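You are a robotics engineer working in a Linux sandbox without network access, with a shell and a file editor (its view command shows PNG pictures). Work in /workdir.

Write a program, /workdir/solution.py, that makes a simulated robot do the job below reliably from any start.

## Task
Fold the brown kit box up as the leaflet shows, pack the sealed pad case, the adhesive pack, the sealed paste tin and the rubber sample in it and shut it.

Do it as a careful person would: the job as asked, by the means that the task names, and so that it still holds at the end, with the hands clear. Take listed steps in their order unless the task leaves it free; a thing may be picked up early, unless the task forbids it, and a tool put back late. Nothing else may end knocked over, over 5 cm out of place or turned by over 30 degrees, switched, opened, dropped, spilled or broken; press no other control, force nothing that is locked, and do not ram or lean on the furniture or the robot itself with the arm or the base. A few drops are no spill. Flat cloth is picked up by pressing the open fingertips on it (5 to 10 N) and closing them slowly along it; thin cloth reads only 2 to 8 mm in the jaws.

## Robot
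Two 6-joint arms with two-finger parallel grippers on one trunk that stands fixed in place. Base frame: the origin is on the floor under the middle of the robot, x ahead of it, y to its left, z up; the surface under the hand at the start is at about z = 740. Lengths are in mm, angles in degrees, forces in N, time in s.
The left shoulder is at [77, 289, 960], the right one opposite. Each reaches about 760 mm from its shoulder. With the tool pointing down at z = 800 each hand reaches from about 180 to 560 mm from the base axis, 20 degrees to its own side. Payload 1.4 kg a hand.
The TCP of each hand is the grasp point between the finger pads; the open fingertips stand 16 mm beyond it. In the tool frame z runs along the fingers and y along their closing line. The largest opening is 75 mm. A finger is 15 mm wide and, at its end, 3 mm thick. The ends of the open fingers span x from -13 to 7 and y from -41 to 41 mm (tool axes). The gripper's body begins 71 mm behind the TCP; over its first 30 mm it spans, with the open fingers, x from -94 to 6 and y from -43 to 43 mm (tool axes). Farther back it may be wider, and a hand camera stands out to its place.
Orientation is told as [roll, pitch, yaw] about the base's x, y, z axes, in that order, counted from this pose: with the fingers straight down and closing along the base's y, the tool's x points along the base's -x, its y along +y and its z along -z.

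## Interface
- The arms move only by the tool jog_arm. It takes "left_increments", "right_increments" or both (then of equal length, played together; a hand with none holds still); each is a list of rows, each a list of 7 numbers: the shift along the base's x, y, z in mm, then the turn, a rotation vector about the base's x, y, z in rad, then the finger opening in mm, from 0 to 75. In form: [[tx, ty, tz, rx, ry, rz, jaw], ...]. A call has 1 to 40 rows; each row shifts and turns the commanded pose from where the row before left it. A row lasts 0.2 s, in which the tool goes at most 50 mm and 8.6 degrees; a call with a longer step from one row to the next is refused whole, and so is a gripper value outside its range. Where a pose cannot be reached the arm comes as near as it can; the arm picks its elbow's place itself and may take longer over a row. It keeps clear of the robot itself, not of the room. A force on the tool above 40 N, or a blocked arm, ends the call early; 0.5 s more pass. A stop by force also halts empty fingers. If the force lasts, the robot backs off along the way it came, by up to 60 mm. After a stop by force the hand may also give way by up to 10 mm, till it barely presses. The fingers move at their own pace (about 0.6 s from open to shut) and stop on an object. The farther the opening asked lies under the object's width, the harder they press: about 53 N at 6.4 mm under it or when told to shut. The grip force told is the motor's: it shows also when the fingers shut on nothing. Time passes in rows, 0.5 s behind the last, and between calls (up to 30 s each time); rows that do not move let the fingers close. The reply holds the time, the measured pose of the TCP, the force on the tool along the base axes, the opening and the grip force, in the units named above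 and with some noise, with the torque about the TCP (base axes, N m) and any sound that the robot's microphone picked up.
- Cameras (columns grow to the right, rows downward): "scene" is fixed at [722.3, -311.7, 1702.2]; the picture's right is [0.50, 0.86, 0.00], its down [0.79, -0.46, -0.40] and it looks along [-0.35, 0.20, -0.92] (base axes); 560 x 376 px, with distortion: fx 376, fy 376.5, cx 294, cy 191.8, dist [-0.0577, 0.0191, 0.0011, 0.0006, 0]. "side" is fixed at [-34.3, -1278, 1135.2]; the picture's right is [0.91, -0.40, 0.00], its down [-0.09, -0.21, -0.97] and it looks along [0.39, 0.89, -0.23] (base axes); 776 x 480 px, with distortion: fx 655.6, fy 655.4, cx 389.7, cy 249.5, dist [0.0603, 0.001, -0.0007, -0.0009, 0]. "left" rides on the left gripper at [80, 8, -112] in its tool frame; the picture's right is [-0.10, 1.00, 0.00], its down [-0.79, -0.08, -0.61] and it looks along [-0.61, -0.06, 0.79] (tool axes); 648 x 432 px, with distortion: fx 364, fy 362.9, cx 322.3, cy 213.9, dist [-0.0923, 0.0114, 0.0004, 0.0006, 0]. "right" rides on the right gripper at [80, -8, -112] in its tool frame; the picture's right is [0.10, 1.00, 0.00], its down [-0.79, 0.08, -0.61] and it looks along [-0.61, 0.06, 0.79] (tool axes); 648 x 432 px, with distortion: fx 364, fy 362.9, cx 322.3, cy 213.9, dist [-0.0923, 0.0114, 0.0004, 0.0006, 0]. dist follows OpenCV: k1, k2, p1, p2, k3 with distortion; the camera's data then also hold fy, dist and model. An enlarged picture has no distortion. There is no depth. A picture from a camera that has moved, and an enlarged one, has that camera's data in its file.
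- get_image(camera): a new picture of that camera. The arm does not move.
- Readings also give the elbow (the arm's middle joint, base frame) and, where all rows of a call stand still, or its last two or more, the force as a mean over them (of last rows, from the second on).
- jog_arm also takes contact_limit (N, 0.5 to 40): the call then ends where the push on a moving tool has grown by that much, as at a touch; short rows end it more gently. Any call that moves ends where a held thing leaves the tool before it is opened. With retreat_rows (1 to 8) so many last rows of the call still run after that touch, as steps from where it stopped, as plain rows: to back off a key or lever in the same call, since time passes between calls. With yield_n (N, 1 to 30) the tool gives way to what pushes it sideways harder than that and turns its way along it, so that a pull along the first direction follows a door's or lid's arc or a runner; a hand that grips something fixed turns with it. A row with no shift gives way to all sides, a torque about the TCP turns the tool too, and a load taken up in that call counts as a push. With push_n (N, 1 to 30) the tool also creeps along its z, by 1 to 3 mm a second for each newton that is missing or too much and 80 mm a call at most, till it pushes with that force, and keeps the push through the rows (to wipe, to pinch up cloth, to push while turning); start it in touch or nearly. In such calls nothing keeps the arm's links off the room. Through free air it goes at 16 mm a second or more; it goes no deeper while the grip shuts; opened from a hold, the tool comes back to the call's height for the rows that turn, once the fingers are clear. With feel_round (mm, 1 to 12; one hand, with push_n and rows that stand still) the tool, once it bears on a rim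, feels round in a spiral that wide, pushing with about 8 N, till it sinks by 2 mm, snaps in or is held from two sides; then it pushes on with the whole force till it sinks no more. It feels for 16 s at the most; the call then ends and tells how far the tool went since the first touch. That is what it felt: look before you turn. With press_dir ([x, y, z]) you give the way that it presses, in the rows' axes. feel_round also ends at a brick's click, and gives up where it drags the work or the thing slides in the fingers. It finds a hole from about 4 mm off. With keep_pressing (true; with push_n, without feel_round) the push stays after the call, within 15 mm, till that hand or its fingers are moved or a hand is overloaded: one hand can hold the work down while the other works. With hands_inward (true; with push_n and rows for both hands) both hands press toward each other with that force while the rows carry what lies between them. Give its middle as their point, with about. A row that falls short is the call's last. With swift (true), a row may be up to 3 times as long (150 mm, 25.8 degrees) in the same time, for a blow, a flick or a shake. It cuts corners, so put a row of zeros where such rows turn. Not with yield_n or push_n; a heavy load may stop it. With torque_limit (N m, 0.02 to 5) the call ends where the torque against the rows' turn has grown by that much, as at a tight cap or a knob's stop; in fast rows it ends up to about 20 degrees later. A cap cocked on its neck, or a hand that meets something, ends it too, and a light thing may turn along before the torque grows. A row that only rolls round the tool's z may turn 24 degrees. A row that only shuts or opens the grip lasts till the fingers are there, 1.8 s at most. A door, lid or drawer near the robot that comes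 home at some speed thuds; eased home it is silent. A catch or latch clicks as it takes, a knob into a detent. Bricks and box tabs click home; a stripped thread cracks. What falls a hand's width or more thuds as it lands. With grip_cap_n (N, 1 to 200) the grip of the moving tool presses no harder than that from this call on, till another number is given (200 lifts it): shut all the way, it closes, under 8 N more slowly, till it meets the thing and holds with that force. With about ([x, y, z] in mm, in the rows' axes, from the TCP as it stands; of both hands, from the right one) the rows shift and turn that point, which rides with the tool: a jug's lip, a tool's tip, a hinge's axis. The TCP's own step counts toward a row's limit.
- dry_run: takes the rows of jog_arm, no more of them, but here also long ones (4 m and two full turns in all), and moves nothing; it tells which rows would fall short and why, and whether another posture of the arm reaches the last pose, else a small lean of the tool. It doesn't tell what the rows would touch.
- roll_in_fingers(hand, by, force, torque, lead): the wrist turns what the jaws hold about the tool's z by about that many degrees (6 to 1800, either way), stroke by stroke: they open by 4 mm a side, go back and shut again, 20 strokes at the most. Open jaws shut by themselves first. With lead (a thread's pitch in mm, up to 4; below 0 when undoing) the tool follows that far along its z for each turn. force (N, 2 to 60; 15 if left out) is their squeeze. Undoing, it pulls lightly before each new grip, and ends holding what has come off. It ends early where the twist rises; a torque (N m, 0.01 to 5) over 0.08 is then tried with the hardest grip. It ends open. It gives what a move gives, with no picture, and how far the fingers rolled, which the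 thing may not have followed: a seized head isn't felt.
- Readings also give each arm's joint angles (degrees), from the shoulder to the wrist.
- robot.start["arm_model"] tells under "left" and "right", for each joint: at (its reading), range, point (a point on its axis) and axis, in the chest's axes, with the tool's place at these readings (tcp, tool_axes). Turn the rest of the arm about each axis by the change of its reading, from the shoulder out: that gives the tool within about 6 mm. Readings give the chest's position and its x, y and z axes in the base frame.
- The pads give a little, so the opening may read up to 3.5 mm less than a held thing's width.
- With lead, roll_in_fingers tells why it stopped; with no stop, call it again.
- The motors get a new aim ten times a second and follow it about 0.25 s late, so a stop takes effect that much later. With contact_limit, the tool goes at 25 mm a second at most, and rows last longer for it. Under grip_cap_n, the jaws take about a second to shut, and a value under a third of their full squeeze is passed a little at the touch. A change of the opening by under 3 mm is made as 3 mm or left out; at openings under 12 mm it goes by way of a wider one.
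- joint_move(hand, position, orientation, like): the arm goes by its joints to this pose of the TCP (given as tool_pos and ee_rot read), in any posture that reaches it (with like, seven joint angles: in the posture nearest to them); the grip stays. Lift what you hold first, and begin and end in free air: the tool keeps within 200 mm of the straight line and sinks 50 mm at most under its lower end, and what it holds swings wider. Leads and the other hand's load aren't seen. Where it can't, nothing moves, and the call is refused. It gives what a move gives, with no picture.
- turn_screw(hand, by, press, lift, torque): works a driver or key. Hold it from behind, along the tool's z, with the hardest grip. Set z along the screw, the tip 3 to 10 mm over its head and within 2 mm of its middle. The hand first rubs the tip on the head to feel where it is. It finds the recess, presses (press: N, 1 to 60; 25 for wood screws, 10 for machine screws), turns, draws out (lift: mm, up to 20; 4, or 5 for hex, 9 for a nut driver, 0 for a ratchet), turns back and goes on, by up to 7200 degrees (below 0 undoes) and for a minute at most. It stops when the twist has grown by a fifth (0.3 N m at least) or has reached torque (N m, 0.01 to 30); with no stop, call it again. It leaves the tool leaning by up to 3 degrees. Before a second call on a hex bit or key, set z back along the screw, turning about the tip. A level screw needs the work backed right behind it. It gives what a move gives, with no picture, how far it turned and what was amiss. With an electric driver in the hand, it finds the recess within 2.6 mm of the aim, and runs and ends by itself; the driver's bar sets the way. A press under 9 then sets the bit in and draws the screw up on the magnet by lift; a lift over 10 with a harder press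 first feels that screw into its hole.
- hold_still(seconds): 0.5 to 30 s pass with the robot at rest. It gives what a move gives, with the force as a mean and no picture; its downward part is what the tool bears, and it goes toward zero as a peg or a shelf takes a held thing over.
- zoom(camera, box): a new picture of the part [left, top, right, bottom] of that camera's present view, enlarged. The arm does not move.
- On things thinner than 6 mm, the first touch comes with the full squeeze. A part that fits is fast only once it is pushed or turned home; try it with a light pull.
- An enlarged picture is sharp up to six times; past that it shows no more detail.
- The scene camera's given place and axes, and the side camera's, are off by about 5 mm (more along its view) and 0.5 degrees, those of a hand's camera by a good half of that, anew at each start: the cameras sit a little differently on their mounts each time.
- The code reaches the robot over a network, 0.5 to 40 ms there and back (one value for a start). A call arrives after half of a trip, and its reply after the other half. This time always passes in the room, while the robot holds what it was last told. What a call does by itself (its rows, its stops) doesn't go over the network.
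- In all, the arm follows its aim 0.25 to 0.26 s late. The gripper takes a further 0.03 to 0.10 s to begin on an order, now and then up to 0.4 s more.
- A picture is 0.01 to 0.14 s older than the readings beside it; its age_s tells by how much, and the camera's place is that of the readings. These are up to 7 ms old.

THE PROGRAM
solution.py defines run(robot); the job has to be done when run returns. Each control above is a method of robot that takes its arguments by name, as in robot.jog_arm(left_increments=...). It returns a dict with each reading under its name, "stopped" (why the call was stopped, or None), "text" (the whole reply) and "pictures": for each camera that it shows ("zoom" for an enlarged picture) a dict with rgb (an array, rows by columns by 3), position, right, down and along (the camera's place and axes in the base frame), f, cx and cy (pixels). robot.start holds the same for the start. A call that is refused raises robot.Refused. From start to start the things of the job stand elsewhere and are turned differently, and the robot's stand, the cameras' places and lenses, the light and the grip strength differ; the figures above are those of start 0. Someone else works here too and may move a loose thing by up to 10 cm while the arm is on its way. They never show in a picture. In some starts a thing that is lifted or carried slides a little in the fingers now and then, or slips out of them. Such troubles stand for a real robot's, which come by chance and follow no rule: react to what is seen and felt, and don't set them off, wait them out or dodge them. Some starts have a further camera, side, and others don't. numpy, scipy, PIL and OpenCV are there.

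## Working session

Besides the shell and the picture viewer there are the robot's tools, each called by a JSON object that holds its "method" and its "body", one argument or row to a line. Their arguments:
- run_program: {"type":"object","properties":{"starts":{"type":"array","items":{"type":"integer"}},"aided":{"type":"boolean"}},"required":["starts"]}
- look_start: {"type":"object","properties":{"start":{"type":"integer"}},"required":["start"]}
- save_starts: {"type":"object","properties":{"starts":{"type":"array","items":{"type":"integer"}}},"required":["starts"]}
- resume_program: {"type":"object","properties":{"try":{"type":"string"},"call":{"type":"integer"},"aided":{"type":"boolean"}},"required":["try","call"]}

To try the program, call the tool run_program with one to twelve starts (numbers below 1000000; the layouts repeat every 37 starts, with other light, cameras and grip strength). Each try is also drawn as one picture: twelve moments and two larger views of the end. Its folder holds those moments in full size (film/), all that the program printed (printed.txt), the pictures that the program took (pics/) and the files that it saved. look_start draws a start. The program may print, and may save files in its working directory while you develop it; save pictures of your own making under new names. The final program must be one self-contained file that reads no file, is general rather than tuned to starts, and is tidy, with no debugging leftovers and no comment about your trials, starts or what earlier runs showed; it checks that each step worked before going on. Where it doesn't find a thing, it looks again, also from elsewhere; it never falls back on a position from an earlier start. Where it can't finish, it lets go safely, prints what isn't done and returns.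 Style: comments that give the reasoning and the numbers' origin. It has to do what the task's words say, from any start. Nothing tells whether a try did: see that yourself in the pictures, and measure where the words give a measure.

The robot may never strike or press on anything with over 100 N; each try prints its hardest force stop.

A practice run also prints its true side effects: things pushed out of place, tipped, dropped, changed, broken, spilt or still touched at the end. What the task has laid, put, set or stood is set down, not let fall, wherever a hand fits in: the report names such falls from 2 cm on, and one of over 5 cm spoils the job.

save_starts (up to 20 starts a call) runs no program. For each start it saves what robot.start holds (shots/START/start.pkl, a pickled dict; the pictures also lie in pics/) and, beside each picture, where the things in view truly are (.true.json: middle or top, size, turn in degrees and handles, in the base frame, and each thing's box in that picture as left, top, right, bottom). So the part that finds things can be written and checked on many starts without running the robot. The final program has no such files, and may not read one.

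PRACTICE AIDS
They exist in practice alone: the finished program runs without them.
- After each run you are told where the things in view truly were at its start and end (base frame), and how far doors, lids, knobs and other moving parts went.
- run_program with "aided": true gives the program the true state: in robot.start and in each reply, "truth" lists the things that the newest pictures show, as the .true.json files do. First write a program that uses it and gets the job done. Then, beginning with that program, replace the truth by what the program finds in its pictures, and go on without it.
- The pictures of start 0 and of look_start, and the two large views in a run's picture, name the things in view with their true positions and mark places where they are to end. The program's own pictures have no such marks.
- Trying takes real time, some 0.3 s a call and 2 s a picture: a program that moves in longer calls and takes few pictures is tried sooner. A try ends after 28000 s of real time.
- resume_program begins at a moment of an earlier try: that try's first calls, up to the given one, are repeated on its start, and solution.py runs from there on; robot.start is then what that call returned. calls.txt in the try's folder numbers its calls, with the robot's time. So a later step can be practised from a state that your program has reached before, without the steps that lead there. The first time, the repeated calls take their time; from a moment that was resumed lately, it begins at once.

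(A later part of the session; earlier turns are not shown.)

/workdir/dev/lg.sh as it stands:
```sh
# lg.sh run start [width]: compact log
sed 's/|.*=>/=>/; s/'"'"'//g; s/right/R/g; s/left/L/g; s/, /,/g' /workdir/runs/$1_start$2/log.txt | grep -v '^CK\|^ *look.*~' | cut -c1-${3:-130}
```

```bash
cd /workdir; cat src/7_pinch*; sh dev/lg.sh 107 175 200 | tail -120
```

```text
# ---------------------------------------------------------------- folding with one hand
# A crease keeps 0.55 of what it was bent beyond 11 degrees, and 0.65 if it is held there for 6 s. So each
# panel is lifted a little, then stood up, and then bent far past the upright.

SIDES = 'near', 'far'
DEPTH = {'near': 52.8, 'far': 52.8, 'near wing': 44.8, 'far wing': 44.8, 'flap': 45., 'top': 60.}
SPAN = {'near': (0, -60, 60), 'far': (0, -60, 60), 'flap': (0, -55, 55), 'near wing': (0, -30, 30),
        'far wing': (0, -30, 30), 'top': (-50, 50)}    # the inner wall is taken by a tab
# The side walls and the wings have to stay square, and the flap well short of it,
# since its spring against the front wall is all that keeps the lid shut.
GOAL = {'near': 149, 'far': 149, 'near wing': 168, 'far wing': 168, 'flap': 92}
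PRESS = 19.    # as much as the arm gives at full stretch without counting as blocked
LIFTED = 12.5    # from this angle on an edge stands high enough for a fingertip to get a hold
WELL_LIFTED = 20.    # below this one the shutting fingers may slide the blank instead, so a second lift is worth it
PATIENCE = 5000.    # seconds, about three times what the job takes
LEVEL = -3.    # this roll puts the outer fingertip on the bench while the inner one is on the card


def spring_back(angle):
    return .65 * max(angle - 11, 0)


def crease_moment(angle):
    """What a crease as long as a side wall's asks for: 3.5 N mm for each degree that it would spring back."""
    return 3.5 * (angle - spring_back(angle))


class Pinch:
    """A hand astride a crease. Places are (outward, up) from the crease. The inner fingertip,
    the anchor, pins the card; a roll of the hand lifts the outer one."""

    inset, press, clearance = 7., PRESS, 11.
    rolls = 40, 34, 28, 22

    def __init__(self, box, name, hand, along, flip, roll):
        origin, self.axis = box.crease(name)
        self.origin = (origin + along * self.axis) * [1, 1, 0] + (TABLE + CARD / 2) * UP
        self.out = cross(UP, self.axis)
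        self.name, self.hand, self.flip, self.roll = name, hand, flip, roll
        self.depth, self.start = DEPTH[name], max(box.angles[name], 0)
        self.touch = name, PANELS[name].parent, 'floor', 'inner', name + ' front ear', name + ' back ear'

    def span(self, roll, inset, angle):
        """The opening at which the outer finger just touches the panel."""
        if angle - roll <= 90:
            return inset * cos(roll) + self.depth * cos(angle - roll) + CARD / 2 * (sin(angle - roll) - sin(roll))
        return (inset * sin(angle) + CARD / 2 * (1 - cos(angle))) / sin(angle - roll)

    def key(self, roll, anchor, gap, angle, press=0., moment=0., jaw=None):
        """`press` bears on the anchor, and `moment` turns about it as the fold does."""
        closing = cos(roll) * self.out + sin(roll) * UP
        y, z = self.flip * closing, sin(roll) * self.out - cos(roll) * UP
        p = self.origin + anchor[0] * self.out + anchor[1] * UP + gap / 2 * closing
        wrench = wrench_at(-press * UP, -gap / 2 * closing) + np.r_[0, 0, 0, moment * self.axis]
        return Key(p, np.stack([cross(y, z), y, z], 1), gap if jaw is None else jaw, wrench, {self.name: angle})

    def landing(self):
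        """Hover, come close, touch and press. On a flat panel the outer fingertip takes a share of the
        push at first, so that it is sure to reach the bench."""
        wide = min(75, self.span(LEVEL, self.inset, self.start) + self.clearance)
        stages = ((25 + self.depth * sin(self.start), 0, 0), (4, 0, 0), (-2, 1, .5), (0, .6 * self.press, .3), (0, self.press, .12))
        return [self.key(LEVEL, (-self.inset, CARD / 2 + height), wide, self.start, press, -share * press * wide * (self.start < 20))
                for height, press, share in stages]

    def leaving(self, roll, inset, angle):
        return [self.key(turned, (-inset, CARD / 2 + height), 75, angle, press)
                for turned, height, press in ((roll, 0, 3), (roll / 2, 8, 0), (0, 22 + self.depth * sin(angle), 0))]

    def keys(self):
        return self.landing() + self.folding()


class Lift(Pinch):
    """The pad catches a flat panel's cut edge by only a millimetre, and creeps off it within seconds.
    With the anchor right on the crease the opening stays the same, so the roll can be quick."""

    inset, squeeze = 3., 13

    def folding(self):
        gap = self.span(LEVEL, 0, self.start)
        return [self.key(roll, (0, CARD / 2), gap, self.start + roll - LEVEL, self.press - max(roll, 0) / 7,
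                         2 * (roll - LEVEL) if roll > LEVEL else -.12 * self.press * gap, gap - 1.4)
                for roll in np.linspace(LEVEL, self.roll, 5)]

    def work(self, rig):
        arm, keys = rig.arms[self.hand], self.folding()
        arm.jaw = 0
        rig.move(self.hand, [keys[0]._replace(jaw=0)], 3, rest=5, grip_cap_n=self.squeeze)
        arm.jaw = arm.gap - .8
        keys = [key._replace(jaw=arm.jaw) for key in keys]
        rig.belief.folded(self.name, max(self.start, 10), 7)
        rig.move(self.hand, keys[1:], 14, rest=2, grip_cap_n=200)
        rig.move(self.hand, keys[2:3], 10)
        rig.move(self.hand, self.leaving(self.roll / 2, 3, 18))


class Climb(Pinch):
    """Once the edge stands 10 mm high, it sticks on the outer pad as the fingers shut, and the inner
    fingertip slides up the panel's face: the panel ends upright between the pads. Rolled further, it
    bends with the bench holding the rest of the blank down."""

    press = 10.
    rolls = 59, 56, 52, 46, 40, 34, 28, 22

    def __init__(self, box, name, hand, along, flip, roll):
        super().__init__(box, name, hand, along, flip, min(roll, GOAL[name] - 90))

    def landing(self):
        """A panel that stands already needs no anchor."""
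        if self.start < 45:
            return super().landing()
        return [self.key(0, (self.depth * cos(self.start) / 2 - 30, self.depth * sin(self.start) + above), 60, self.start)
                for above in (25, -15, -15)]

    def on_face(self, angle, radius, side):
        return np.array([cos(angle), sin(angle)]) * radius + side * CARD / 2 * np.array([sin(angle), -cos(angle)])

    def clamped(self, roll, radius, press):
        """From 135 degrees on a side wall's ears bear on the blank and bend back, at 30 N mm a degree."""
        angle = 90 + roll
        ears = 30 * max(angle - 135, 0) * (self.name in SIDES)
        press += ears / 60
        return self.key(roll, self.on_face(angle, radius, -1), CARD, angle, press,
                        crease_moment(angle) * (press > 0) + ears - press * radius * sin(roll), 0)

    def folding(self, radius=32.):
        return [self.clamped(roll, radius, 3) for roll in np.linspace(0, self.roll, 5)]

    def work(self, rig):
        arm = rig.arms[self.hand]
        rig.belief.folded(self.name, (self.start + 45) / 2, 20)
        arm.jaw = 0
        if arm.wrench.any():
            rig.move(self.hand, [self.key(-2, (-1, CARD / 2), 24, self.start, self.press, jaw=0)], rest=2)
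        else:
            rig.move(self.hand, [self.clamped(0, self.depth - 15, 0)], 4, rest=3)
        for _ in range(2):    # the edge has carried the hand up, and does so further as the push eases
            radius = (arm.pose()[0] - self.origin) @ UP
            rig.move(self.hand, [self.clamped(-2, radius, 3)], 8)
        if not 1 < arm.gap < 4:
            raise Stopped(f'the {self.name} panel was not caught')
        if radius < 22:    # too deep for the hand to roll far
            rig.move(self.hand, [self.clamped(0, height, 0)._replace(jaw=16) for height in (radius, 32)], 6)
            arm.jaw = 0
            rig.move(self.hand, [self.clamped(0, 32, 0)], rest=3)
        radius = (arm.pose()[0] - self.origin) @ UP
        hoped, upright = spring_back(90 + self.roll), self.clamped(0, radius, 0)
        rig.belief.folded(self.name, hoped - 15, 15)
        rig.move(self.hand, self.folding(radius), 8)
        rig.wait(6)
        rig.belief.folded(self.name, hoped, 4)
        if self.name in SIDES and self.roll > 50:
            for ear in self.touch[-2:]:
                rig.belief.folded(ear, 100 - 2 * self.roll, 7)
        rig.move(self.hand, [self.clamped(self.roll / 2, radius, 3), upright], 10)
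        out = upright.p + self.depth * cos(hoped) / 2 * self.out
        rig.move(self.hand, [Key(out, upright.R, 60)], 6, rest=1)
        rig.move(self.hand, [Key(out + (75 - radius) * UP, upright.R, 60)])


class Flatten(Pinch):
    """Where the wrist cannot roll far enough, the outer fingertip carries a standing panel over toward the
    anchor, keeping to one spot on it. A tilted fingertip holds with a friction of only 0.3, so the arm
    pushes inward as well, as hard as the bench's friction (also 0.3) takes."""

    inset, press = 52., 18.
    rolls = 40, 35, 30

    def folding(self):
        keys, radius = [], self.inset * sin(self.roll)
        for angle in np.linspace(self.start, GOAL[self.name], 9):
            out = self.inset + radius * cos(angle) + CARD / 2 * sin(angle)
            up = radius * sin(angle) - CARD / 2 * (1 + cos(angle))
            roll = atan(up, out)
            gap = np.hypot(out, up) if angle - roll > 90 else min(75, self.span(roll, self.inset, angle))
            push = min(crease_moment(angle), 4 * (angle - self.start)) / radius
            key = self.key(roll, (-self.inset, CARD / 2), gap, angle, self.press, push * (radius + self.inset * cos(angle)))
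            inward = wrench_at(-min(push * sin(angle), .32 * self.press) * self.out, -self.flip * gap / 2 * key.R[:, 1])
            keys.append(key._replace(wrench=key.wrench + inward))
        return keys

    def work(self, rig):
        keys, hoped = self.folding(), spring_back(GOAL[self.name])
        rig.belief.folded(self.name, (self.start + hoped) / 2, 12)
        for key in keys:
            rig.move(self.hand, [key], 8)
        rig.wait(6)
        rig.move(self.hand, keys[:1:-1], 8)
        rig.move(self.hand, self.leaving(self.roll * .6, self.inset, hoped))


def plan_pinch(room, box, floor, name, enough=0.):
    """The best (kind, hand, along, flip, roll). Once a panel stands, only what takes it to `enough` will do."""
    def margin_of(grip, need):
        pinch = grip[0](box, name, *grip[1:])
        return min(pinch.origin[0] - room.bench.edge - 6,
                   room.margin(pinch.hand, pinch.keys(), pinch.touch, need, box=box, other=room.parked(OTHER[pinch.hand])))

    angle = box.angles[name]
    if angle < (LIFTED if room.lifts[name] > 1 else WELL_LIFTED) or name == 'top':
        ways = [((Lift.rolls[0] - roll) ** 2 / 27, Lift, roll) for roll in Lift.rolls]
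    else:
        rolls = {min(roll, GOAL[name] - 90) for roll in Climb.rolls}
        ways = [((max(rolls) - roll) / 3, Climb, roll) for roll in rolls if angle < 50 or spring_back(90 + roll) >= enough]
        ways += [(3 + (Flatten.rolls[0] - roll) / 3, Flatten, roll) for roll in Flatten.rolls if angle >= 50 and 'wing' in name]
    return room.best([(cost + abs(along) / 50, (kind, hand, along, flip, roll)) for cost, kind, roll in ways
                      for hand, along, flip in product(HANDS if name == 'top' else ['right'], SPAN[name], (1, -1))], margin_of, floor)


def arrive(rig, hand, key):
    """Goes to a pose over the work and looks from there, which takes out what is left of the arm's
    error. False if the box no longer lies where the move was planned for."""
    planned = rig.room.box
    rig.park(OTHER[hand])
    rig.travel(hand, key, 1)
    return rig.look(hand) is not None and norm(rig.room.box.local(key.p) - planned.local(key.p)) < 15


def pinch(rig, name, kind, *grip):
    hand = grip[0]
    if arrive(rig, hand, kind(rig.room.box, name, *grip).landing()[0]):
        action = kind(rig.room.box, name, *grip)
        with rig.backing_off(hand):
            rig.move(hand, action.landing()[1:2], rest=1)
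            rig.settle(hand)
            rig.move(hand, action.landing()[2:], 4)
            action.work(rig)
        rig.room.lifts[name] = rig.room.lifts[name] + 1 if kind is Lift else 1
        rig.belief.moved(9)
    inspect(rig, hand, name)


def wall_keys(box, name, along, flip, lean):
    """Over a standing wall, astride it, and shut on it. A wall that leans out is pulled upright."""
    origin, axis = box.crease(name)
    out = cross(UP, axis)
    R = turn(lean * out) @ np.stack([-flip * axis, flip * out, -UP], 1)
    p = origin + along * axis + 32 * UP
    return [Key(p + 12 * out + 45 * UP, R, 75), Key(p + 12 * out, R, 75), Key(p + 4 * out, R, 30), Key(p, R, 0)]


def pin_keys(box, u, v, spin, tilt, toward, jaw=0):
    """Over a spot of the flat blank, close to it, touching it, and pressing the fingertips on it."""
    p, R = box.point(u, v, CARD + 2 * sin(tilt)), box.axes @ tool(spin, tilt, toward)
    return [Key(p + up * UP, R, jaw, wrench_at(-push * UP)) for up, push in ((80, 0), (6, 0), (0, 1), (0, 9))]


def slide_keys(box, name, *grip):
    return pin_keys(box, *grip) if name == 'floor' else wall_keys(box, name, *grip)


def plan_shift(room, way):
    """A grip on a standing wall. While there is none, the open fingertips drag the blank by its middle: the pads
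    hold with a friction of 0.8, and the card on the bench with only 0.3. They cannot turn it, though."""
    def margin_of(grip, need):
        touch = grip[0], grip[0] + ' front ear', grip[0] + ' back ear', 'top', 'inner', 'back'
        return min(room.margin('right', slide_keys(box, *grip)[2 * (0 < i < len(way)):], touch, need, box=box, other=room.parked('left'))
                   for i, box in enumerate([room.box] + [Box(pose, room.box.angles) for pose in way]))

    walls = [name for name in SIDES if room.box.angles[name] > 50]
    grips = [(abs(grip[1]) / 50 + abs(grip[3]) / 5, grip) for grip in product(walls, (0, -50, 50), (1, -1), (0, 20, -20))]
    if not walls and abs(way[-1][2] - room.box.pose[2]) < 3:
        grips = [(abs(u) / 15 + abs(spin - 20) / 40 + tilt / 5, ('floor', u, -66, spin, tilt, spin, 70))
                 for u, spin, tilt in product((0, -30, 30), (20, 60, -30), (0, 15))]
    return room.best(grips, margin_of)[0]


def shift(rig, way, grip):
    """Slides the box, and sees where that leaves the things beside it. A wall is lifted by 5 mm for that, or
    card that overhangs the bench would catch on its edge. An arm that is held back eases before it lets go."""
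    room, arm, planned, by_wall = rig.room, rig.arms['right'], rig.room.box, grip[0] in SIDES
    if arrive(rig, 'right', slide_keys(planned, *grip)[0]):
        keys = slide_keys(room.box, *grip)
        with rig.backing_off('right'):
            rig.move('right', keys[1:2])
            rig.move('right', keys[2:], 4, rest=3)
            if not by_wall or 1 < arm.gap < 5:
                for pose in way:
                    start, keys = keys[3], slide_keys(Box(pose, room.box.angles), *grip)
                    leg = keys[3].p - start.p
                    rub = wrench_at(-.3 * start.wrench[2] * leg / max(norm(leg), 10))
                    rig.move('right', [key._replace(p=key.p + 5 * by_wall * UP, wrench=key.wrench + rub) for key in (start, keys[3])], 6)
                    rig.belief.moved(0, pose)
                if by_wall:
                    rig.move('right', keys[3:], 3)
                    rig.settle('right', 3)
                    short = (arm.pose()[0] - keys[3].p) * [1, 1, 0]
                    if norm(short) > 6:
                        keys = [key._replace(p=key.p + short) for key in keys]
                        rig.move('right', keys[3:], 6)
            rig.move('right', keys[1:2], 6, rest=1, grip_cap_n=200)
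            rig.move('right', keys[:1])
        rig.belief.moved(12)
        if by_wall:
            rig.belief.folded(grip[0], planned.angles[grip[0]], 3)
    inspect(rig, 'right')
    spot(rig, rig.picture('scene'), [thing.name for thing in room.outside()])


def make_room(rig, planner, *task, good=-1.):
    """A plan for the task. If there is no good one, the box is first slid to where there is. A planner takes the
    room, a box, the score to beat and the task, which begins with its name; it returns a plan and its score."""
    room = rig.room
    if rig.reply.get('time_s', 0) > PATIENCE:
        raise Trouble('too many tries')
    for slid in range(4):
        plan, score = planner(room, room.box, -np.inf, *task) if room.secure() else (None, -np.inf)
        if slid == 3 or plan is not None and score > (-12 if slid else good):
            break
        move, score = None, score + 3
        for cost, way in sorted(room.places(), key=lambda place: place[0]):
            there, gain = planner(room, Box(way[-1], room.box.angles), score + cost, *task)
            grip = there and plan_shift(room, way)
            if grip:
                move, score = (way, grip), gain - cost
                if gain > 1:
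                    break
        if move is None:
            break
        shift(rig, *move)
    if plan is None:
        raise NoRoom(f'no room for the hands ({task[0]})')
    return plan


def raise_panel(rig, name, enough):
    """Pinches a panel, in whichever way its angle allows, until it stays at the angle wanted."""
    for _ in range(9):
        if rig.room.box.angles[name] >= enough:
            return
        pinch(rig, name, *make_room(rig, plan_pinch, name, enough + 2))
    raise Trouble(f'the {name} panel does not stay up')


def raise_sides(rig):
    """The far wall has to stay square by itself, and the wrist only rolls that far while the near one still
    lies flat. For the near one it seldom does, so that one is held upright later."""
    raise_panel(rig, 'far', 85)
    raise_panel(rig, 'near', 63)
    raise_panel(rig, 'top', LIFTED)    # a start on the inner wall, for which the ears would be in the way later


def fold_wings(rig):
    """Wings and flap are creased while the lid still lies on the bench, which backs it. A wing that stands out
    by 7 degrees lands on the side wall, and a look may be off by 4; so square is wanted, and 85 will only just do."""
    room, wanted = rig.room, {'near wing': 90, 'far wing': 90, 'flap': 35}
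    for _ in range(18):
        left = [name for name in wanted if room.box.angles[name] < wanted[name]]
        if not left:
            return
        name = max(left, key=lambda name: plan_pinch(room, room.box, -99, name, wanted[name])[1])
        nearly = room.box.angles[name] >= 85
        try:
            pinch(rig, name, *make_room(rig, plan_pinch, name, wanted[name]))
        except NoRoom:
            if not nearly:
                raise
        wanted[name] -= 2.5 * nearly
    raise Trouble('the wings or the flap do not stay folded')
ear fbe (R,1,0) (-72,125,0,25,-60) => 92,87,y0 d 0 0 0 t441
shift [ 475. -193.   10.] (near,0,1,0) => 68 d 12 20 11 t484
   cpu plan_ear 26
ear nfe (R,-1,15) (45,125,-65,55,-105) => 85,68,y0 d -2 0 0 t532
shift [ 439. -219.    0.] (near,0,1,0) => 68 d -30 -25 -9 t565
ear ffe (R,1,15) (-35,125,45,55,-35) => 85,88,y0 d 0 0 0 t610
== fold the ears in top=16 inner=2 near=68 nfe=85 nbe=93 far=88 ffe=85 fbe=92 [ 444. -219.    0.] [ 445. -220.    1.] 
shift [ 449. -213.  -12.] (near,0,1,0) => 68 d 6 8 -12 t639
roll_front (-35,-28) (-50,1,-30) (60,10,20,-90,18) n325 [ 448. -211.  -11.]
    r75 -0,16,2 | r2 -0,16,2 | r2 -0,16,2 | l0 -0,16,2 | l0 -0,16,2 | l0 4,26,8 | l0 14,36,12 | l0 33,30,9 | l0 58,26,7 | l16 85,24,6 | l36 90,29,7 | l39 90,41,12 | l32 90,84,12 | l51 90,84,9 | l45 90
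l10 90,86,94 | l13 90,86,93 | l35 90,87,92 | r0 90,87,92 | l35 90,87,92 |    look 368 L 0.89 top:91/87~2 ffe:84/90~2
=> 90,87,92 d 6 0 -1 t721
== roll the front wall over front=90 top=92 inner=87 near=89 nfe=90 nbe=93 far=89 ffe=90 fbe=92 [ 454. -211.  -13.] [ 457. -212.  -12.] 
Lift fw (R,-30,-1,40) => 3 d 1 0 0 t786
Lift fw (R,-30,-1,40) => 7 d 0 -1 0 t808
Lift fw (R,-30,-1,40) => 20 d -1 0 0 t840
Climb fw (R,0,-1,59) => 88 d 1 -2 1 t876
shift [ 453. -219.    0.] (near,0,1,0) => 90 d 0 -10 11 t894
Lift nw (R,30,1,40) => 6 d -1 0 0 t915
Lift nw (R,0,-1,34) => 20 d -1 -1 0 t940
Climb nw (R,30,1,34) => 71 d -4 -1 0 t978
Flatten nw (R,0,1,35) => 93 d 1 1 0 t1014
   no room at [ 449. -224.   -1.] Bench(edge=np.float64(349.5232841582623),back=np.float64(696.5232841582623),R=np.float64(-577.1695818051569),end=np.float64(4.269037408204042),L=np.float64(121.354445
shift [ 440. -173.   -1.] (near,0,1,0) => 90 d -11 49 -1 t1044
Lift flap (R,55,-1,40) => 14 d 0 -2 0 t1067
Lift flap (R,55,-1,40) => 11 d -4 5 1 t1094
Lift flap (R,55,-1,40) => 24 d 0 -1 0 t1119
  ! 601 move R: r 3 (R): the force on the tool passed its limit at 40 N (the rea
Backing off. R hand: stopped in row 3 (R hand): the force on the tool passed its limit at 40 N (the readings are from after the stop); the commanded pose is now the measured one
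Climb flap (R,0,-1,2) => 43 d 5 -2 1 t1137
== fold the wings and the flap front=90 top=92 inner=87 flap=43 near=90 nfe=90 nbe=93 nw=93 far=89 ffe=90 fbe=91 fw=88 [ 436. -175.    1.] [ 443. -177.    1.] 
shift [ 436. -125.    1.] (near,0,1,0) => 90 d -4 52 0 t1158
lift_lid -15 (-30,84) n621 [ 432. -123.    1.]
    l51 0,-0,43 => 39,-0,42 d 3 1 -1 t1213
== raise the lid front=90 top=90 inner=89 back=39 flap=42 near=90 nfe=90 nbe=93 nw=93 far=89 ffe=90 fbe=91 fw=87 [ 438. -122.    0.] [ 442. -124.    0.] 
shift [ 400. -125.    0.] (near,0,1,0) => 89 d -38 -5 0 t1239
carry pad case[505.  40. -12.] False L 15 46 -12 pad case[361. -97. 292.] 292 n656 [ 401. -126.   -0.]
    l74  =>  d 0 0 0 t1283
    true [506.  41. 749. -11.] -> [364. -99. 752. -67.] hoped [ 361. -100.  292.]
carry adhesive pack[621.  89. 106.] False L 42 32 -62 adhesive pack[440. -99. 450.] 270 n682 [ 400. -128.   -0.]
    l58  =>  d 0 0 0 t1322
    true [625.  90. 750. -74.] -> [441. -93. 753. -90.] hoped [ 441. -100.  450.]
carry adhesive pack[440. -87.  88.] False R 15 32 88 adhesive pack[ 443. -166.    1.] 1 n705 [ 403. -126.    1.]
    r58  =>  d 0 0 0 t1362
    true [441. -93. 753. -90.] -> [ 438. -170.  753. -179.] hoped [ 440. -167.   -0.]
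carry paste tin[421.  51.   2.] False L 25 46 -35 paste tin[ 364. -168.  293.] 293 n738 [ 403. -127.    0.]
    =>  d 0 0 0 t1395
    true [421.  51. 749.  -6.] -> [421.  51. 749.  -6.] hoped [421.  51.   2.]
carry paste tin[421.  49.  23.] True L 25 46 -35 paste tin[ 364. -168.  293.] 293 n742 [ 403. -127.    0.]
    l72  =>  d -5 -1 1 t1430
    true [421.  51. 749.  -6.] -> [ 356. -164.  752.  -39.] hoped [ 361. -167.  292.]
carry rubber sample[388. 138.   8.] False L 25 40 -26 rubber sample[438. -99. 316.] 316 n768 [ 399. -129.    1.]
    l66  =>  d 0 0 0 t1482
    true [390. 137. 749.  82.] -> [432. -95. 752.  65.] hoped [ 437. -101.  316.]
== pack the four things front=90 top=90 inner=89 back=38 flap=42 near=89 nfe=90 nbe=93 nw=93 far=89 ffe=90 fbe=91 fw=87 [ 398. -129.    1.] [ 399. -130.    1.] 
tuck_lid -28 -15 n792 [ 398. -129.    1.]
    l0 38,-1,42 | r58 90,61,42 | l0 90,62,42 | l56 90,62,42 | l57 89,81,44 |    look 804 L 0.74 flap:100/44~8 lid:76/81~1
l57 88,88,34 | l56 90,87,28 | l56 90,73,33 | r58 90,73,33 |    look 811 scene 0.96 lid:32/52~1 flap:69/34~16 back:66/52~1
=> 52,52,34 d 0 3 -1 t1546
tuck_lid -28 -15 n813 [ 399. -123.   -0.]
    l0 51,52,34 | r58 87,76,36 | l0 86,80,36 | l58 87,82,36 | l58 87,88,45 |    look 825 L 0.74 flap:99/45~8 lid:84/88~1
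l58 87,88,44 | l58 87,90,23 | l58 87,89,33 | r58 86,76,33 |    look 832 scene 0.91 lid:31/55~2 flap:75/34~18 back:70/52~1
=> 52,55,34 d 6 0 0 t1607
tuck_lid -28 -15 n834 [ 406. -125.    0.]
    l0 52,55,34 | r59 87,69,34 | l0 87,69,34 |    look 843 L 0.84 lid:65/69~2
l58 87,69,34 | l58 87,83,44 |    look 846 L 0.70 flap:100/44~8 lid:75/83~1
l58 90,84,33 | l58 90,87,27 | l58 90,73,33 | r59 89,74,33 |    look 853 scene 0.94 lid:29/55~1 flap:73/34~18 back:70/53~1
=> 53,55,34 d 5 3 1 t1684
tuck_lid -28 -15 n857 [ 413. -120.    1.]
l0 53,55,34 | r58 90,67,34 | l0 90,67,34 |    look 866 L 0.84 flap:38/35~1
l56 90,64,35 | l57 88,82,41 |    look 869 L 0.71 flap:99/41~7 lid:76/82~1
l56 87,89,30 | l59 89,89,26 | l59 90,74,33 | r59 86,77,33 |    look 876 scene 0.94 lid:29/55~1 flap:74/34~17
=> 53,55,34 d 8 5 2 t1746
tuck_lid -28 -15 n878 [ 419. -120.    3.]
    l0 53,55,34 | r58 86,77,35 | l0 86,77,35 |    look 887 L 0.75 lid:73/78~2
l58 86,79,35 | l58 87,87,43 |    look 890 L 0.79 lid:81/87~1 back:91/87~1 flap:101/43~8
l58 89,87,38 | l58 88,89,23 | l58 88,88,32 | r58 86,79,33 |    look 897 scene 0.97 lid:28/55~1 flap:74/34~17
=> 52,55,34 d 6 2 1 t1836
Beginning the step anew: the lid does not stay shut
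tuck_lid -28 -15 n905 [ 425. -118.    4.]
    l0 52,55,34 | r59 84,60,34 | l0 84,60,34 |    look 913 L 0.75 back:89/84~2 lid:54/61~2 nbe:92/97~1 fbe:90/95~0
l58 85,67,34 | l58 87,85,44 |    look 916 L 0.80 back:105/87~1 flap:101/44~8 lid:78/85~1
l58 88,89,27 | l58 90,87,27 | l58 90,73,33 | r59 90,73,33 |    look 923 scene 0.95 lid:27/55~1 flap:71/34~18
=> 52,55,34 d 8 4 5 t1920
tuck_lid -28 -15 n925 [ 432. -112.    9.]
    l0 52,55,34 | r58 86,70,34 | l0 86,70,34 | l59 86,70,34 | l59 87,84,44 |    look 937 L 0.79 back:81/87~1 flap:99/44~14 lid:89/84~2
l59 89,87,31 | l59 90,87,28 | l59 89,74,33 | r58 89,74,33 |    look 944 scene 0.97 lid:27/55~1 flap:71/34~18
=> 53,55,34 d 6 5 1 t2008
tuck_lid -28 -15 n950 [ 440. -110.   10.]
    l0 53,55,34 | r58 86,77,35 | l0 86,79,35 | l59 86,79,35 | l59 88,86,35 |    look 962 L 0.76 flap:104/35~13
l59 90,86,34 | l59 90,88,26 | l59 90,87,33 | r59 86,78,33 |    look 969 scene 0.97 lid:27/55~1 flap:76/34~18
=> 52,55,34 d 4 -1 0 t2066
tuck_lid -28 -15 n971 [ 444. -111.   11.]
    l0 52,55,34 | r58 87,68,34 | l0 87,68,34 |    look 981 L FAILED 
Backing off. the wings catch on the side walls
l75 87,68,34 => 53,54,35 d 12 54 2 t2121
tuck_lid -28 -15 n990 [454. -59.  12.]
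    l0 52,54,35 | r58 86,77,35 | l0 86,80,35 |    look 999 L 0.93 lid:77/81~2
l59 87,81,35 | l59 87,88,44 |    look 1002 L 0.71 flap:99/44~8 lid:81/88~1
l59 87,88,40 | l59 88,89,24 | l59 88,89,31 | r58 86,78,33 |    look 1011 R 0.92 flap:66/34~4 lid:29/55~4 back:70/52~3
=> 52,55,34 d 7 -8 0 t2192
Beginning the step anew: the lid does not stay shut
tuck_lid -28 -28 n1017 [463. -65.  12.]
    l0 52,55,34 | r58 86,77,35 | l0 86,79,35 |    look 1025 L 0.96 lid:76/80~2 top:90/86~0
l59 86,80,35 | l59 87,88,37 |    look 1028 L 0.77 lid:78/88~1 top:90/86~0 flap:106/37~14 back:98/87~1 inner:90/93~0
l59 88,88,34 | l59 88,90,23 | l59 88,89,30 | r59 86,78,33 |    look 1035 scene 0.98 top:90/86~0
=> 52,55,34 d 11 -9 0 t2269
shift [439. -79.  12.] (near,50,-1,0) => 90 d -32 -6 0 t2310
tuck_lid -28 -28 n1054 [441. -78.  13.]
l0 44,54,40 | r58 67,57,40 | l0 67,57,40 |    look 1064 L 0.76 back:89/68~1 nbe:89/107~2 lid:37/57~1 fbe:91/107~0 top:90/85~0 inner:90/94~0
Backing off. the wings catch on the side walls
  ! 1065 move L: L out of reach,approached as far as the arm can: row 1 (row 1: th
l75 68,56,33 | l75 68,56,33 | l75 68,56,33 | r75 69,56,33 | r75 69,56,33 |    look 1073 scene 0.98 top:90/85~0 inner:90/94~0
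=> 53,56,33 d -7 51 10 t2363
   no room at [436. -28.  22.] Bench(edge=np.float64(349.5232841582623),back=np.float64(696.5232841582623),R=np.float64(-577.1695818051569),end=np.float64(4.269037408204042),L=np.float64(121.354445462
   cpu plan_shut 27
Beginning the step anew: no room for the hands (lid)
   no room at [434. -28.  22.] Bench(edge=np.float64(349.5232841582623),back=np.float64(696.5232841582623),R=np.float64(-577.1695818051569),end=np.float64(4.269037408204042),L=np.float64(121.354445462
Beginning the step anew: no room for the hands (lid)
STOP shut the lid no room for the hands (lid)
```

```bash
cd /workdir; cat dev/lg.sh; for s in 153 158 164 169 171 176 177 179 180 181 182; do echo "#### $s"; sh dev/lg.sh 107 $s 220 | awk '/Climb flap/{print} /== pack the four/{f=1} f{print}' | cut -c1-220; done
```

```text
# lg.sh run start [width]: compact log
sed 's/|.*=>/=>/; s/'"'"'//g; s/right/R/g; s/left/L/g; s/, /,/g' /workdir/runs/$1_start$2/log.txt | grep -v '^CK\|^ *look.*~' | cut -c1-${3:-130}
#### 153
Climb flap (R,0,-1,2) => 50 d 7 8 0 t788
== pack the four things front=90 top=89 inner=90 back=38 lid=2 flap=40 near=89 nfe=90 nbe=91 nw=92 far=89 ffe=90 fbe=88 fw=96 [361. -92.   0.] [366. -99.   0.] 
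tuck_lid -15 0 n739 [361. -92.   0.]
    l0 38,2,40 | r58 90,59,41 | l0 90,58,41 | l58 90,61,42 | l58 88,72,97 | l58 88,72,107 | l58 88,80,104 | l58 89,93,87 | l58 88,93,87 | r58 88,93,87 |    look 762 R 0.96 nw:83/92~1 fbe:84/91~2
=> 88,93,87 d 1 1 0 t1507
== shut the lid front=90 top=88 inner=91 back=88 lid=93 flap=87 near=90 nfe=90 nbe=92 nw=92 far=90 ffe=90 fbe=91 fw=96 [360. -92.   0.] [367. -98.   0.] 
DONE front=90 top=88 inner=91 back=88 lid=93 flap=87 near=90 nfe=90 nbe=92 nw=92 far=90 ffe=90 fbe=91 fw=96
#### 158
Climb flap (R,0,-1,2) => 53 d 3 8 1 t1080
== pack the four things front=90 top=92 inner=87 back=38 flap=51 near=90 nfe=90 nbe=92 nw=99 far=90 ffe=90 fbe=92 fw=98 [392. -67.  -1.] [384. -65.   0.] 
tuck_lid -15 -15 n754 [392. -67.  -1.]
    l0 38,-1,51 | r58 90,60,51 | l0 90,60,51 | l58 90,60,52 | l58 87,73,99 | l58 87,83,101 | l58 88,94,85 | l58 88,94,85 | r58 88,94,85 |    look 775 R 0.89 flap:74/85~3
=> 88,94,85 d 1 -3 0 t1449
== shut the lid front=90 top=91 inner=88 back=88 lid=94 flap=85 near=90 nfe=90 nbe=90 nw=98 far=90 ffe=90 fbe=90 fw=98 [395. -67.  -0.] [385. -68.   0.] 
DONE front=90 top=91 inner=88 back=88 lid=94 flap=85 near=90 nfe=90 nbe=90 nw=98 far=90 ffe=90 fbe=90 fw=98
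#### 164
Climb flap (R,0,-1,2) => 42 d 6 27 -1 t1259
== pack the four things front=90 top=92 inner=87 back=37 flap=42 near=90 nfe=90 nbe=92 nw=98 far=89 ffe=90 fbe=91 fw=98 [ 358. -103.   -1.] [ 359. -101.   -1.] 
tuck_lid -15 0 n849 [ 358. -103.   -1.]
    l0 37,-1,42 | r58 90,54,42 | l0 90,53,42 | l58 90,60,42 | l58 88,71,90 | l58 88,70,102 | l58 88,80,99 | l58 88,94,86 | l58 88,94,86 | r58 88,94,86 |    look 872 R 0.82 lid:88/94~1 flap:75/86~2
=> 88,94,86 d 1 0 0 t1634
== shut the lid front=90 top=92 inner=88 back=88 lid=94 flap=86 near=90 nfe=90 nbe=91 nw=98 far=90 ffe=90 fbe=92 fw=98 [ 357. -102.   -0.] [ 360. -101.   -1.] 
DONE front=90 top=92 inner=88 back=88 lid=94 flap=86 near=90 nfe=90 nbe=91 nw=98 far=90 ffe=90 fbe=92 fw=98
#### 169
Climb flap (R,55,-1,2) => 48 d 1 6 0 t926
== pack the four things front=90 top=93 inner=86 back=39 lid=4 flap=47 near=90 nfe=90 nbe=93 nw=99 far=90 ffe=90 fbe=91 fw=98 [ 328. -149.    1.] [ 330. -149.    1.] 
shift [320. -92.   1.] (far,0,-1,0) => 90 d -5 58 0 t1508
tuck_lid 0 0 n752 [320. -91.   2.]
l0 39,3,47 | r58 90,59,47 | l0 90,58,47 |    look 762 L 0.89 back:96/90~1 lid:52/58~1
l57 90,59,47 | l57 87,73,103 |    look 765 L 0.86 flap:84/103~1 back:96/87~1 lid:65/73~1
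l57 87,73,119 |    look 767 L 0.83 flap:84/119~2 back:96/87~1 lid:65/73~1
l57 87,83,115 | l59 86,79,101 | l57 86,72,68 | r58 86,72,67 |   ! 775 inspect R: R out of reach,approached as far as the arm can: row 7 (row 7: 
  ! 776 inspect R: R out of reach,approached as far as the arm can: row 1 (row 1: 
  ! 777 inspect R: R out of reach,approached as far as the arm can: row 1 (row 1: 
=> 50,45,64 d 3 0 -1 t1567
Beginning the step anew: no free way for the R hand
tuck_lid 0 0 n780 [322. -90.   1.]
    l0 50,45,64 | r58 91,64,62 | l0 91,64,62 |    look 789 L 0.99 lid:83/64~1 back:72/91~1 fbe:92/96~1 nbe:93/99~1
l58 91,67,62 | l58 91,68,91 |    look 793 L FAILED flap:62/93~8 lid:83/68~3 back:72/91~1 fbe:92/95~1 nbe:93/99~1
l58 90,74,93 => 50,45,64 d 0 1 0 t1634
tuck_lid 0 0 n802 [323. -88.   0.]
    l0 50,45,64 | r58 86,76,63 | l0 86,76,63 |    look 812 L 0.99 lid:73/77~2 nw:99/94~0
l58 86,77,62 | l58 86,78,105 |    look 815 L 0.76 lid:74/78~1 nw:99/94~0
l58 87,82,107 | l58 88,95,85 | l58 88,95,85 | r58 88,95,85 |    look 824 R 0.87 back:102/88~1 lid:78/95~1 nw:99/94~0 flap:75/85~2
=> 88,95,85 d -1 -5 -1 t1695
== shut the lid front=90 top=92 inner=87 back=88 lid=95 flap=85 near=91 nfe=90 nbe=90 nw=94 far=91 ffe=90 fbe=90 fw=93 [322. -96.  -0.] [327. -95.  -1.] 
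DONE front=90 top=92 inner=87 back=88 lid=95 flap=85 near=91 nfe=90 nbe=90 nw=94 far=91 ffe=90 fbe=90 fw=93
#### 171
Climb flap (R,55,-1,2) => 48 d 0 5 0 t876
== pack the four things front=90 top=89 inner=90 back=36 flap=47 near=90 nfe=90 nbe=93 nw=96 far=89 ffe=90 fbe=91 fw=98 [399. -99.   0.] [ 409. -103.    0.] 
tuck_lid -28 -15 n800 [399. -99.   0.]
    l0 36,-1,47 | r58 91,62,47 | l0 91,62,47 | l58 91,62,47 | l58 86,76,92 | l58 86,76,111 |    look 814 L 0.88 flap:95/111~2
l58 87,85,105 | l58 88,94,85 | l58 88,94,85 | r58 88,94,85 |    look 821 scene 1.00 nbe:94/90~1
=> 88,94,85 d 1 -4 -1 t1582
== shut the lid front=90 top=88 inner=91 back=88 lid=94 flap=85 near=90 nfe=90 nbe=90 nw=96 far=90 ffe=90 fbe=90 fw=97 [ 401. -104.   -1.] [ 410. -107.   -1.] 
DONE front=90 top=88 inner=91 back=88 lid=94 flap=85 near=90 nfe=90 nbe=90 nw=96 far=90 ffe=90 fbe=90 fw=97
#### 176
Climb flap (R,0,-1,2) => 42 d 0 11 1 t730
== pack the four things front=90 top=91 inner=88 back=39 flap=40 near=89 nfe=90 nbe=92 nw=95 far=90 ffe=90 fbe=92 fw=99 [416. -19. -25.] [423. -24. -25.] 
tuck_lid -15 0 n691 [416. -19. -25.]
    l0 39,-0,40 | r59 90,55,40 | l0 90,54,40 | l58 90,58,41 | l58 86,73,82 | l58 86,71,113 |    look 705 L 0.85 flap:99/113~8
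l58 87,80,103 | l58 88,94,86 | l58 88,94,86 | r59 88,94,86 |    look 714 R 0.85 nbe:81/91~2 flap:72/86~1
=> 88,94,86 d 1 0 1 t1329
== shut the lid front=90 top=90 inner=89 back=88 lid=94 flap=86 near=90 nfe=90 nbe=91 nw=95 far=90 ffe=90 fbe=90 fw=98 [417. -17. -24.] [424. -24. -24.] 
DONE front=90 top=90 inner=89 back=88 lid=94 flap=86 near=90 nfe=90 nbe=91 nw=95 far=90 ffe=90 fbe=90 fw=98
#### 177
Climb flap (R,0,-1,2) => 47 d -4 11 1 t1209
== pack the four things front=90 top=90 inner=89 back=37 lid=3 flap=47 near=89 nfe=90 nbe=93 nw=99 far=89 ffe=90 fbe=91 fw=97 [441. -19.  -1.] [441. -20.   0.] 
tuck_lid -15 -15 n812 [441. -19.  -1.]
    l0 37,3,47 | r58 90,59,47 | l0 90,59,47 | l58 90,60,47 | l59 88,72,91 | l59 87,73,110 |    look 826 L 0.79 flap:85/110~1
l58 87,82,104 | l58 89,93,87 | l58 89,93,86 | r58 89,93,86 |    look 835 R 0.92 nbe:84/92~2 lid:90/93~1
=> 89,93,86 d 0 0 -1 t1571
== shut the lid front=90 top=90 inner=89 back=89 lid=93 flap=86 near=90 nfe=90 nbe=92 nw=99 far=90 ffe=90 fbe=92 fw=97 [440. -18.  -1.] [441. -20.  -1.] 
DONE front=90 top=90 inner=89 back=89 lid=93 flap=86 near=90 nfe=90 nbe=92 nw=99 far=90 ffe=90 fbe=92 fw=97
#### 179
Climb flap (R,0,-1,2) => 31 d 2 13 0 t1088
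Climb flap (R,0,-1,2) => 39 d -3 -6 1 t1104
== pack the four things front=90 top=90 inner=89 back=40 lid=3 flap=39 near=90 nfe=90 nbe=91 nw=95 far=89 ffe=90 fbe=92 fw=98 [368. -14. -13.] [377. -13. -13.] 
tuck_lid -15 0 n961 [368. -14. -13.]
    l0 40,3,39 | r59 90,57,38 | l0 90,57,38 | l58 90,58,39 | l58 86,75,85 |    look 973 L 0.73 flap:94/85~1 back:97/86~1 lid:58/75~2
l58 86,74,106 |    look 975 L 0.77 back:113/86~1 lid:81/74~1
l58 87,82,106 | l58 88,94,86 | l58 88,94,86 | r59 88,94,86 |    look 984 R 0.90 back:92/88~1 lid:84/94~1 fw:80/98~2 flap:69/86~2
=> 88,94,86 d 2 1 1 t1854
== shut the lid front=90 top=89 inner=90 back=88 lid=94 flap=86 near=90 nfe=90 nbe=91 nw=95 far=90 ffe=90 fbe=90 fw=98 [367. -17. -12.] [379. -12. -12.] 
DONE front=90 top=89 inner=90 back=88 lid=94 flap=86 near=90 nfe=90 nbe=91 nw=95 far=90 ffe=90 fbe=90 fw=98
#### 180
Climb flap (R,0,-1,2) => 47 d -2 9 0 t1375
== pack the four things front=90 top=90 inner=89 back=38 flap=45 near=89 nfe=90 nbe=92 nw=90 far=89 ffe=90 fbe=90 fw=94 [ 374. -131.   -0.] [ 374. -132.    0.] 
shift [ 355. -124.   -0.] (far,0,1,0) => 90 d -17 4 -1 t1712
tuck_lid -15 0 n912 [ 357. -128.   -0.]
    l0 38,-1,45 | r58 90,57,45 | l0 90,56,45 | l59 90,60,45 | l59 90,71,92 | l59 90,71,109 |    look 927 L 0.86 flap:86/109~1
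l59 90,81,105 | l57 89,94,86 | l57 88,94,86 | r58 88,94,86 |    look 934 scene 0.97 back:83/88~1
=> 88,94,86 d 2 -2 0 t1771
== shut the lid front=90 top=90 inner=90 back=88 lid=94 flap=86 near=90 nfe=90 nbe=92 nw=90 far=90 ffe=90 fbe=91 fw=94 [ 361. -132.   -2.] [ 359. -130.   -1.] 
DONE front=90 top=90 inner=90 back=88 lid=94 flap=86 near=90 nfe=90 nbe=92 nw=90 far=90 ffe=90 fbe=91 fw=94
#### 181
Climb flap (R,0,-1,2) => 52 d 1 11 1 t939
== pack the four things front=90 top=91 inner=89 back=37 flap=44 near=89 nfe=90 nbe=91 nw=97 far=90 ffe=90 fbe=91 fw=96 [ 324. -100.    0.] [330. -96.   0.] 
tuck_lid 0 0 n766 [ 324. -100.    0.]
l0 37,-1,44 | r58 90,58,44 | l0 90,57,44 |    look 775 L 0.92 flap:51/44~1 nw:93/97~1
l59 90,60,45 | l59 90,67,102 |    look 778 L 0.91 nw:93/97~1
l59 90,78,104 | l59 88,93,87 | l59 88,93,87 | r58 88,93,87 |    look 785 scene 0.98 back:83/88~1
=> 88,93,87 d 1 -1 0 t1509
== shut the lid front=90 top=90 inner=89 back=88 lid=93 flap=87 near=90 nfe=90 nbe=92 nw=97 far=90 ffe=90 fbe=92 fw=96 [325. -98.  -0.] [331. -97.   0.] 
DONE front=90 top=90 inner=89 back=88 lid=93 flap=87 near=90 nfe=90 nbe=92 nw=97 far=90 ffe=90 fbe=92 fw=96
#### 182
Climb flap (R,0,-1,2) => 53 d 1 13 1 t1142
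== pack the four things front=90 top=87 inner=92 back=40 lid=3 flap=51 near=90 nfe=90 nbe=91 nw=97 far=89 ffe=90 fbe=92 fw=97 [379. -88.  -0.] [381. -91.   0.] 
tuck_lid -15 -15 n736 [379. -88.  -0.]
    l0 40,3,51 | r58 90,62,51 | l0 90,62,51 | l57 90,62,51 | l57 87,72,96 |    look 748 L 0.77 flap:85/96~1
l57 87,84,98 | l57 88,94,85 | l57 88,94,85 | r58 88,94,85 |    look 757 R 0.79 lid:89/94~1 fw:75/96~1 flap:65/85~3
=> 88,94,85 d 1 0 -1 t1449
== shut the lid front=90 top=86 inner=93 back=88 lid=94 flap=85 near=90 nfe=90 nbe=90 nw=97 far=90 ffe=90 fbe=90 fw=96 [377. -86.  -1.] [382. -91.  -1.] 
DONE front=90 top=86 inner=93 back=88 lid=94 flap=85 near=90 nfe=90 nbe=90 nw=97 far=90 ffe=90 fbe=90 fw=96
```

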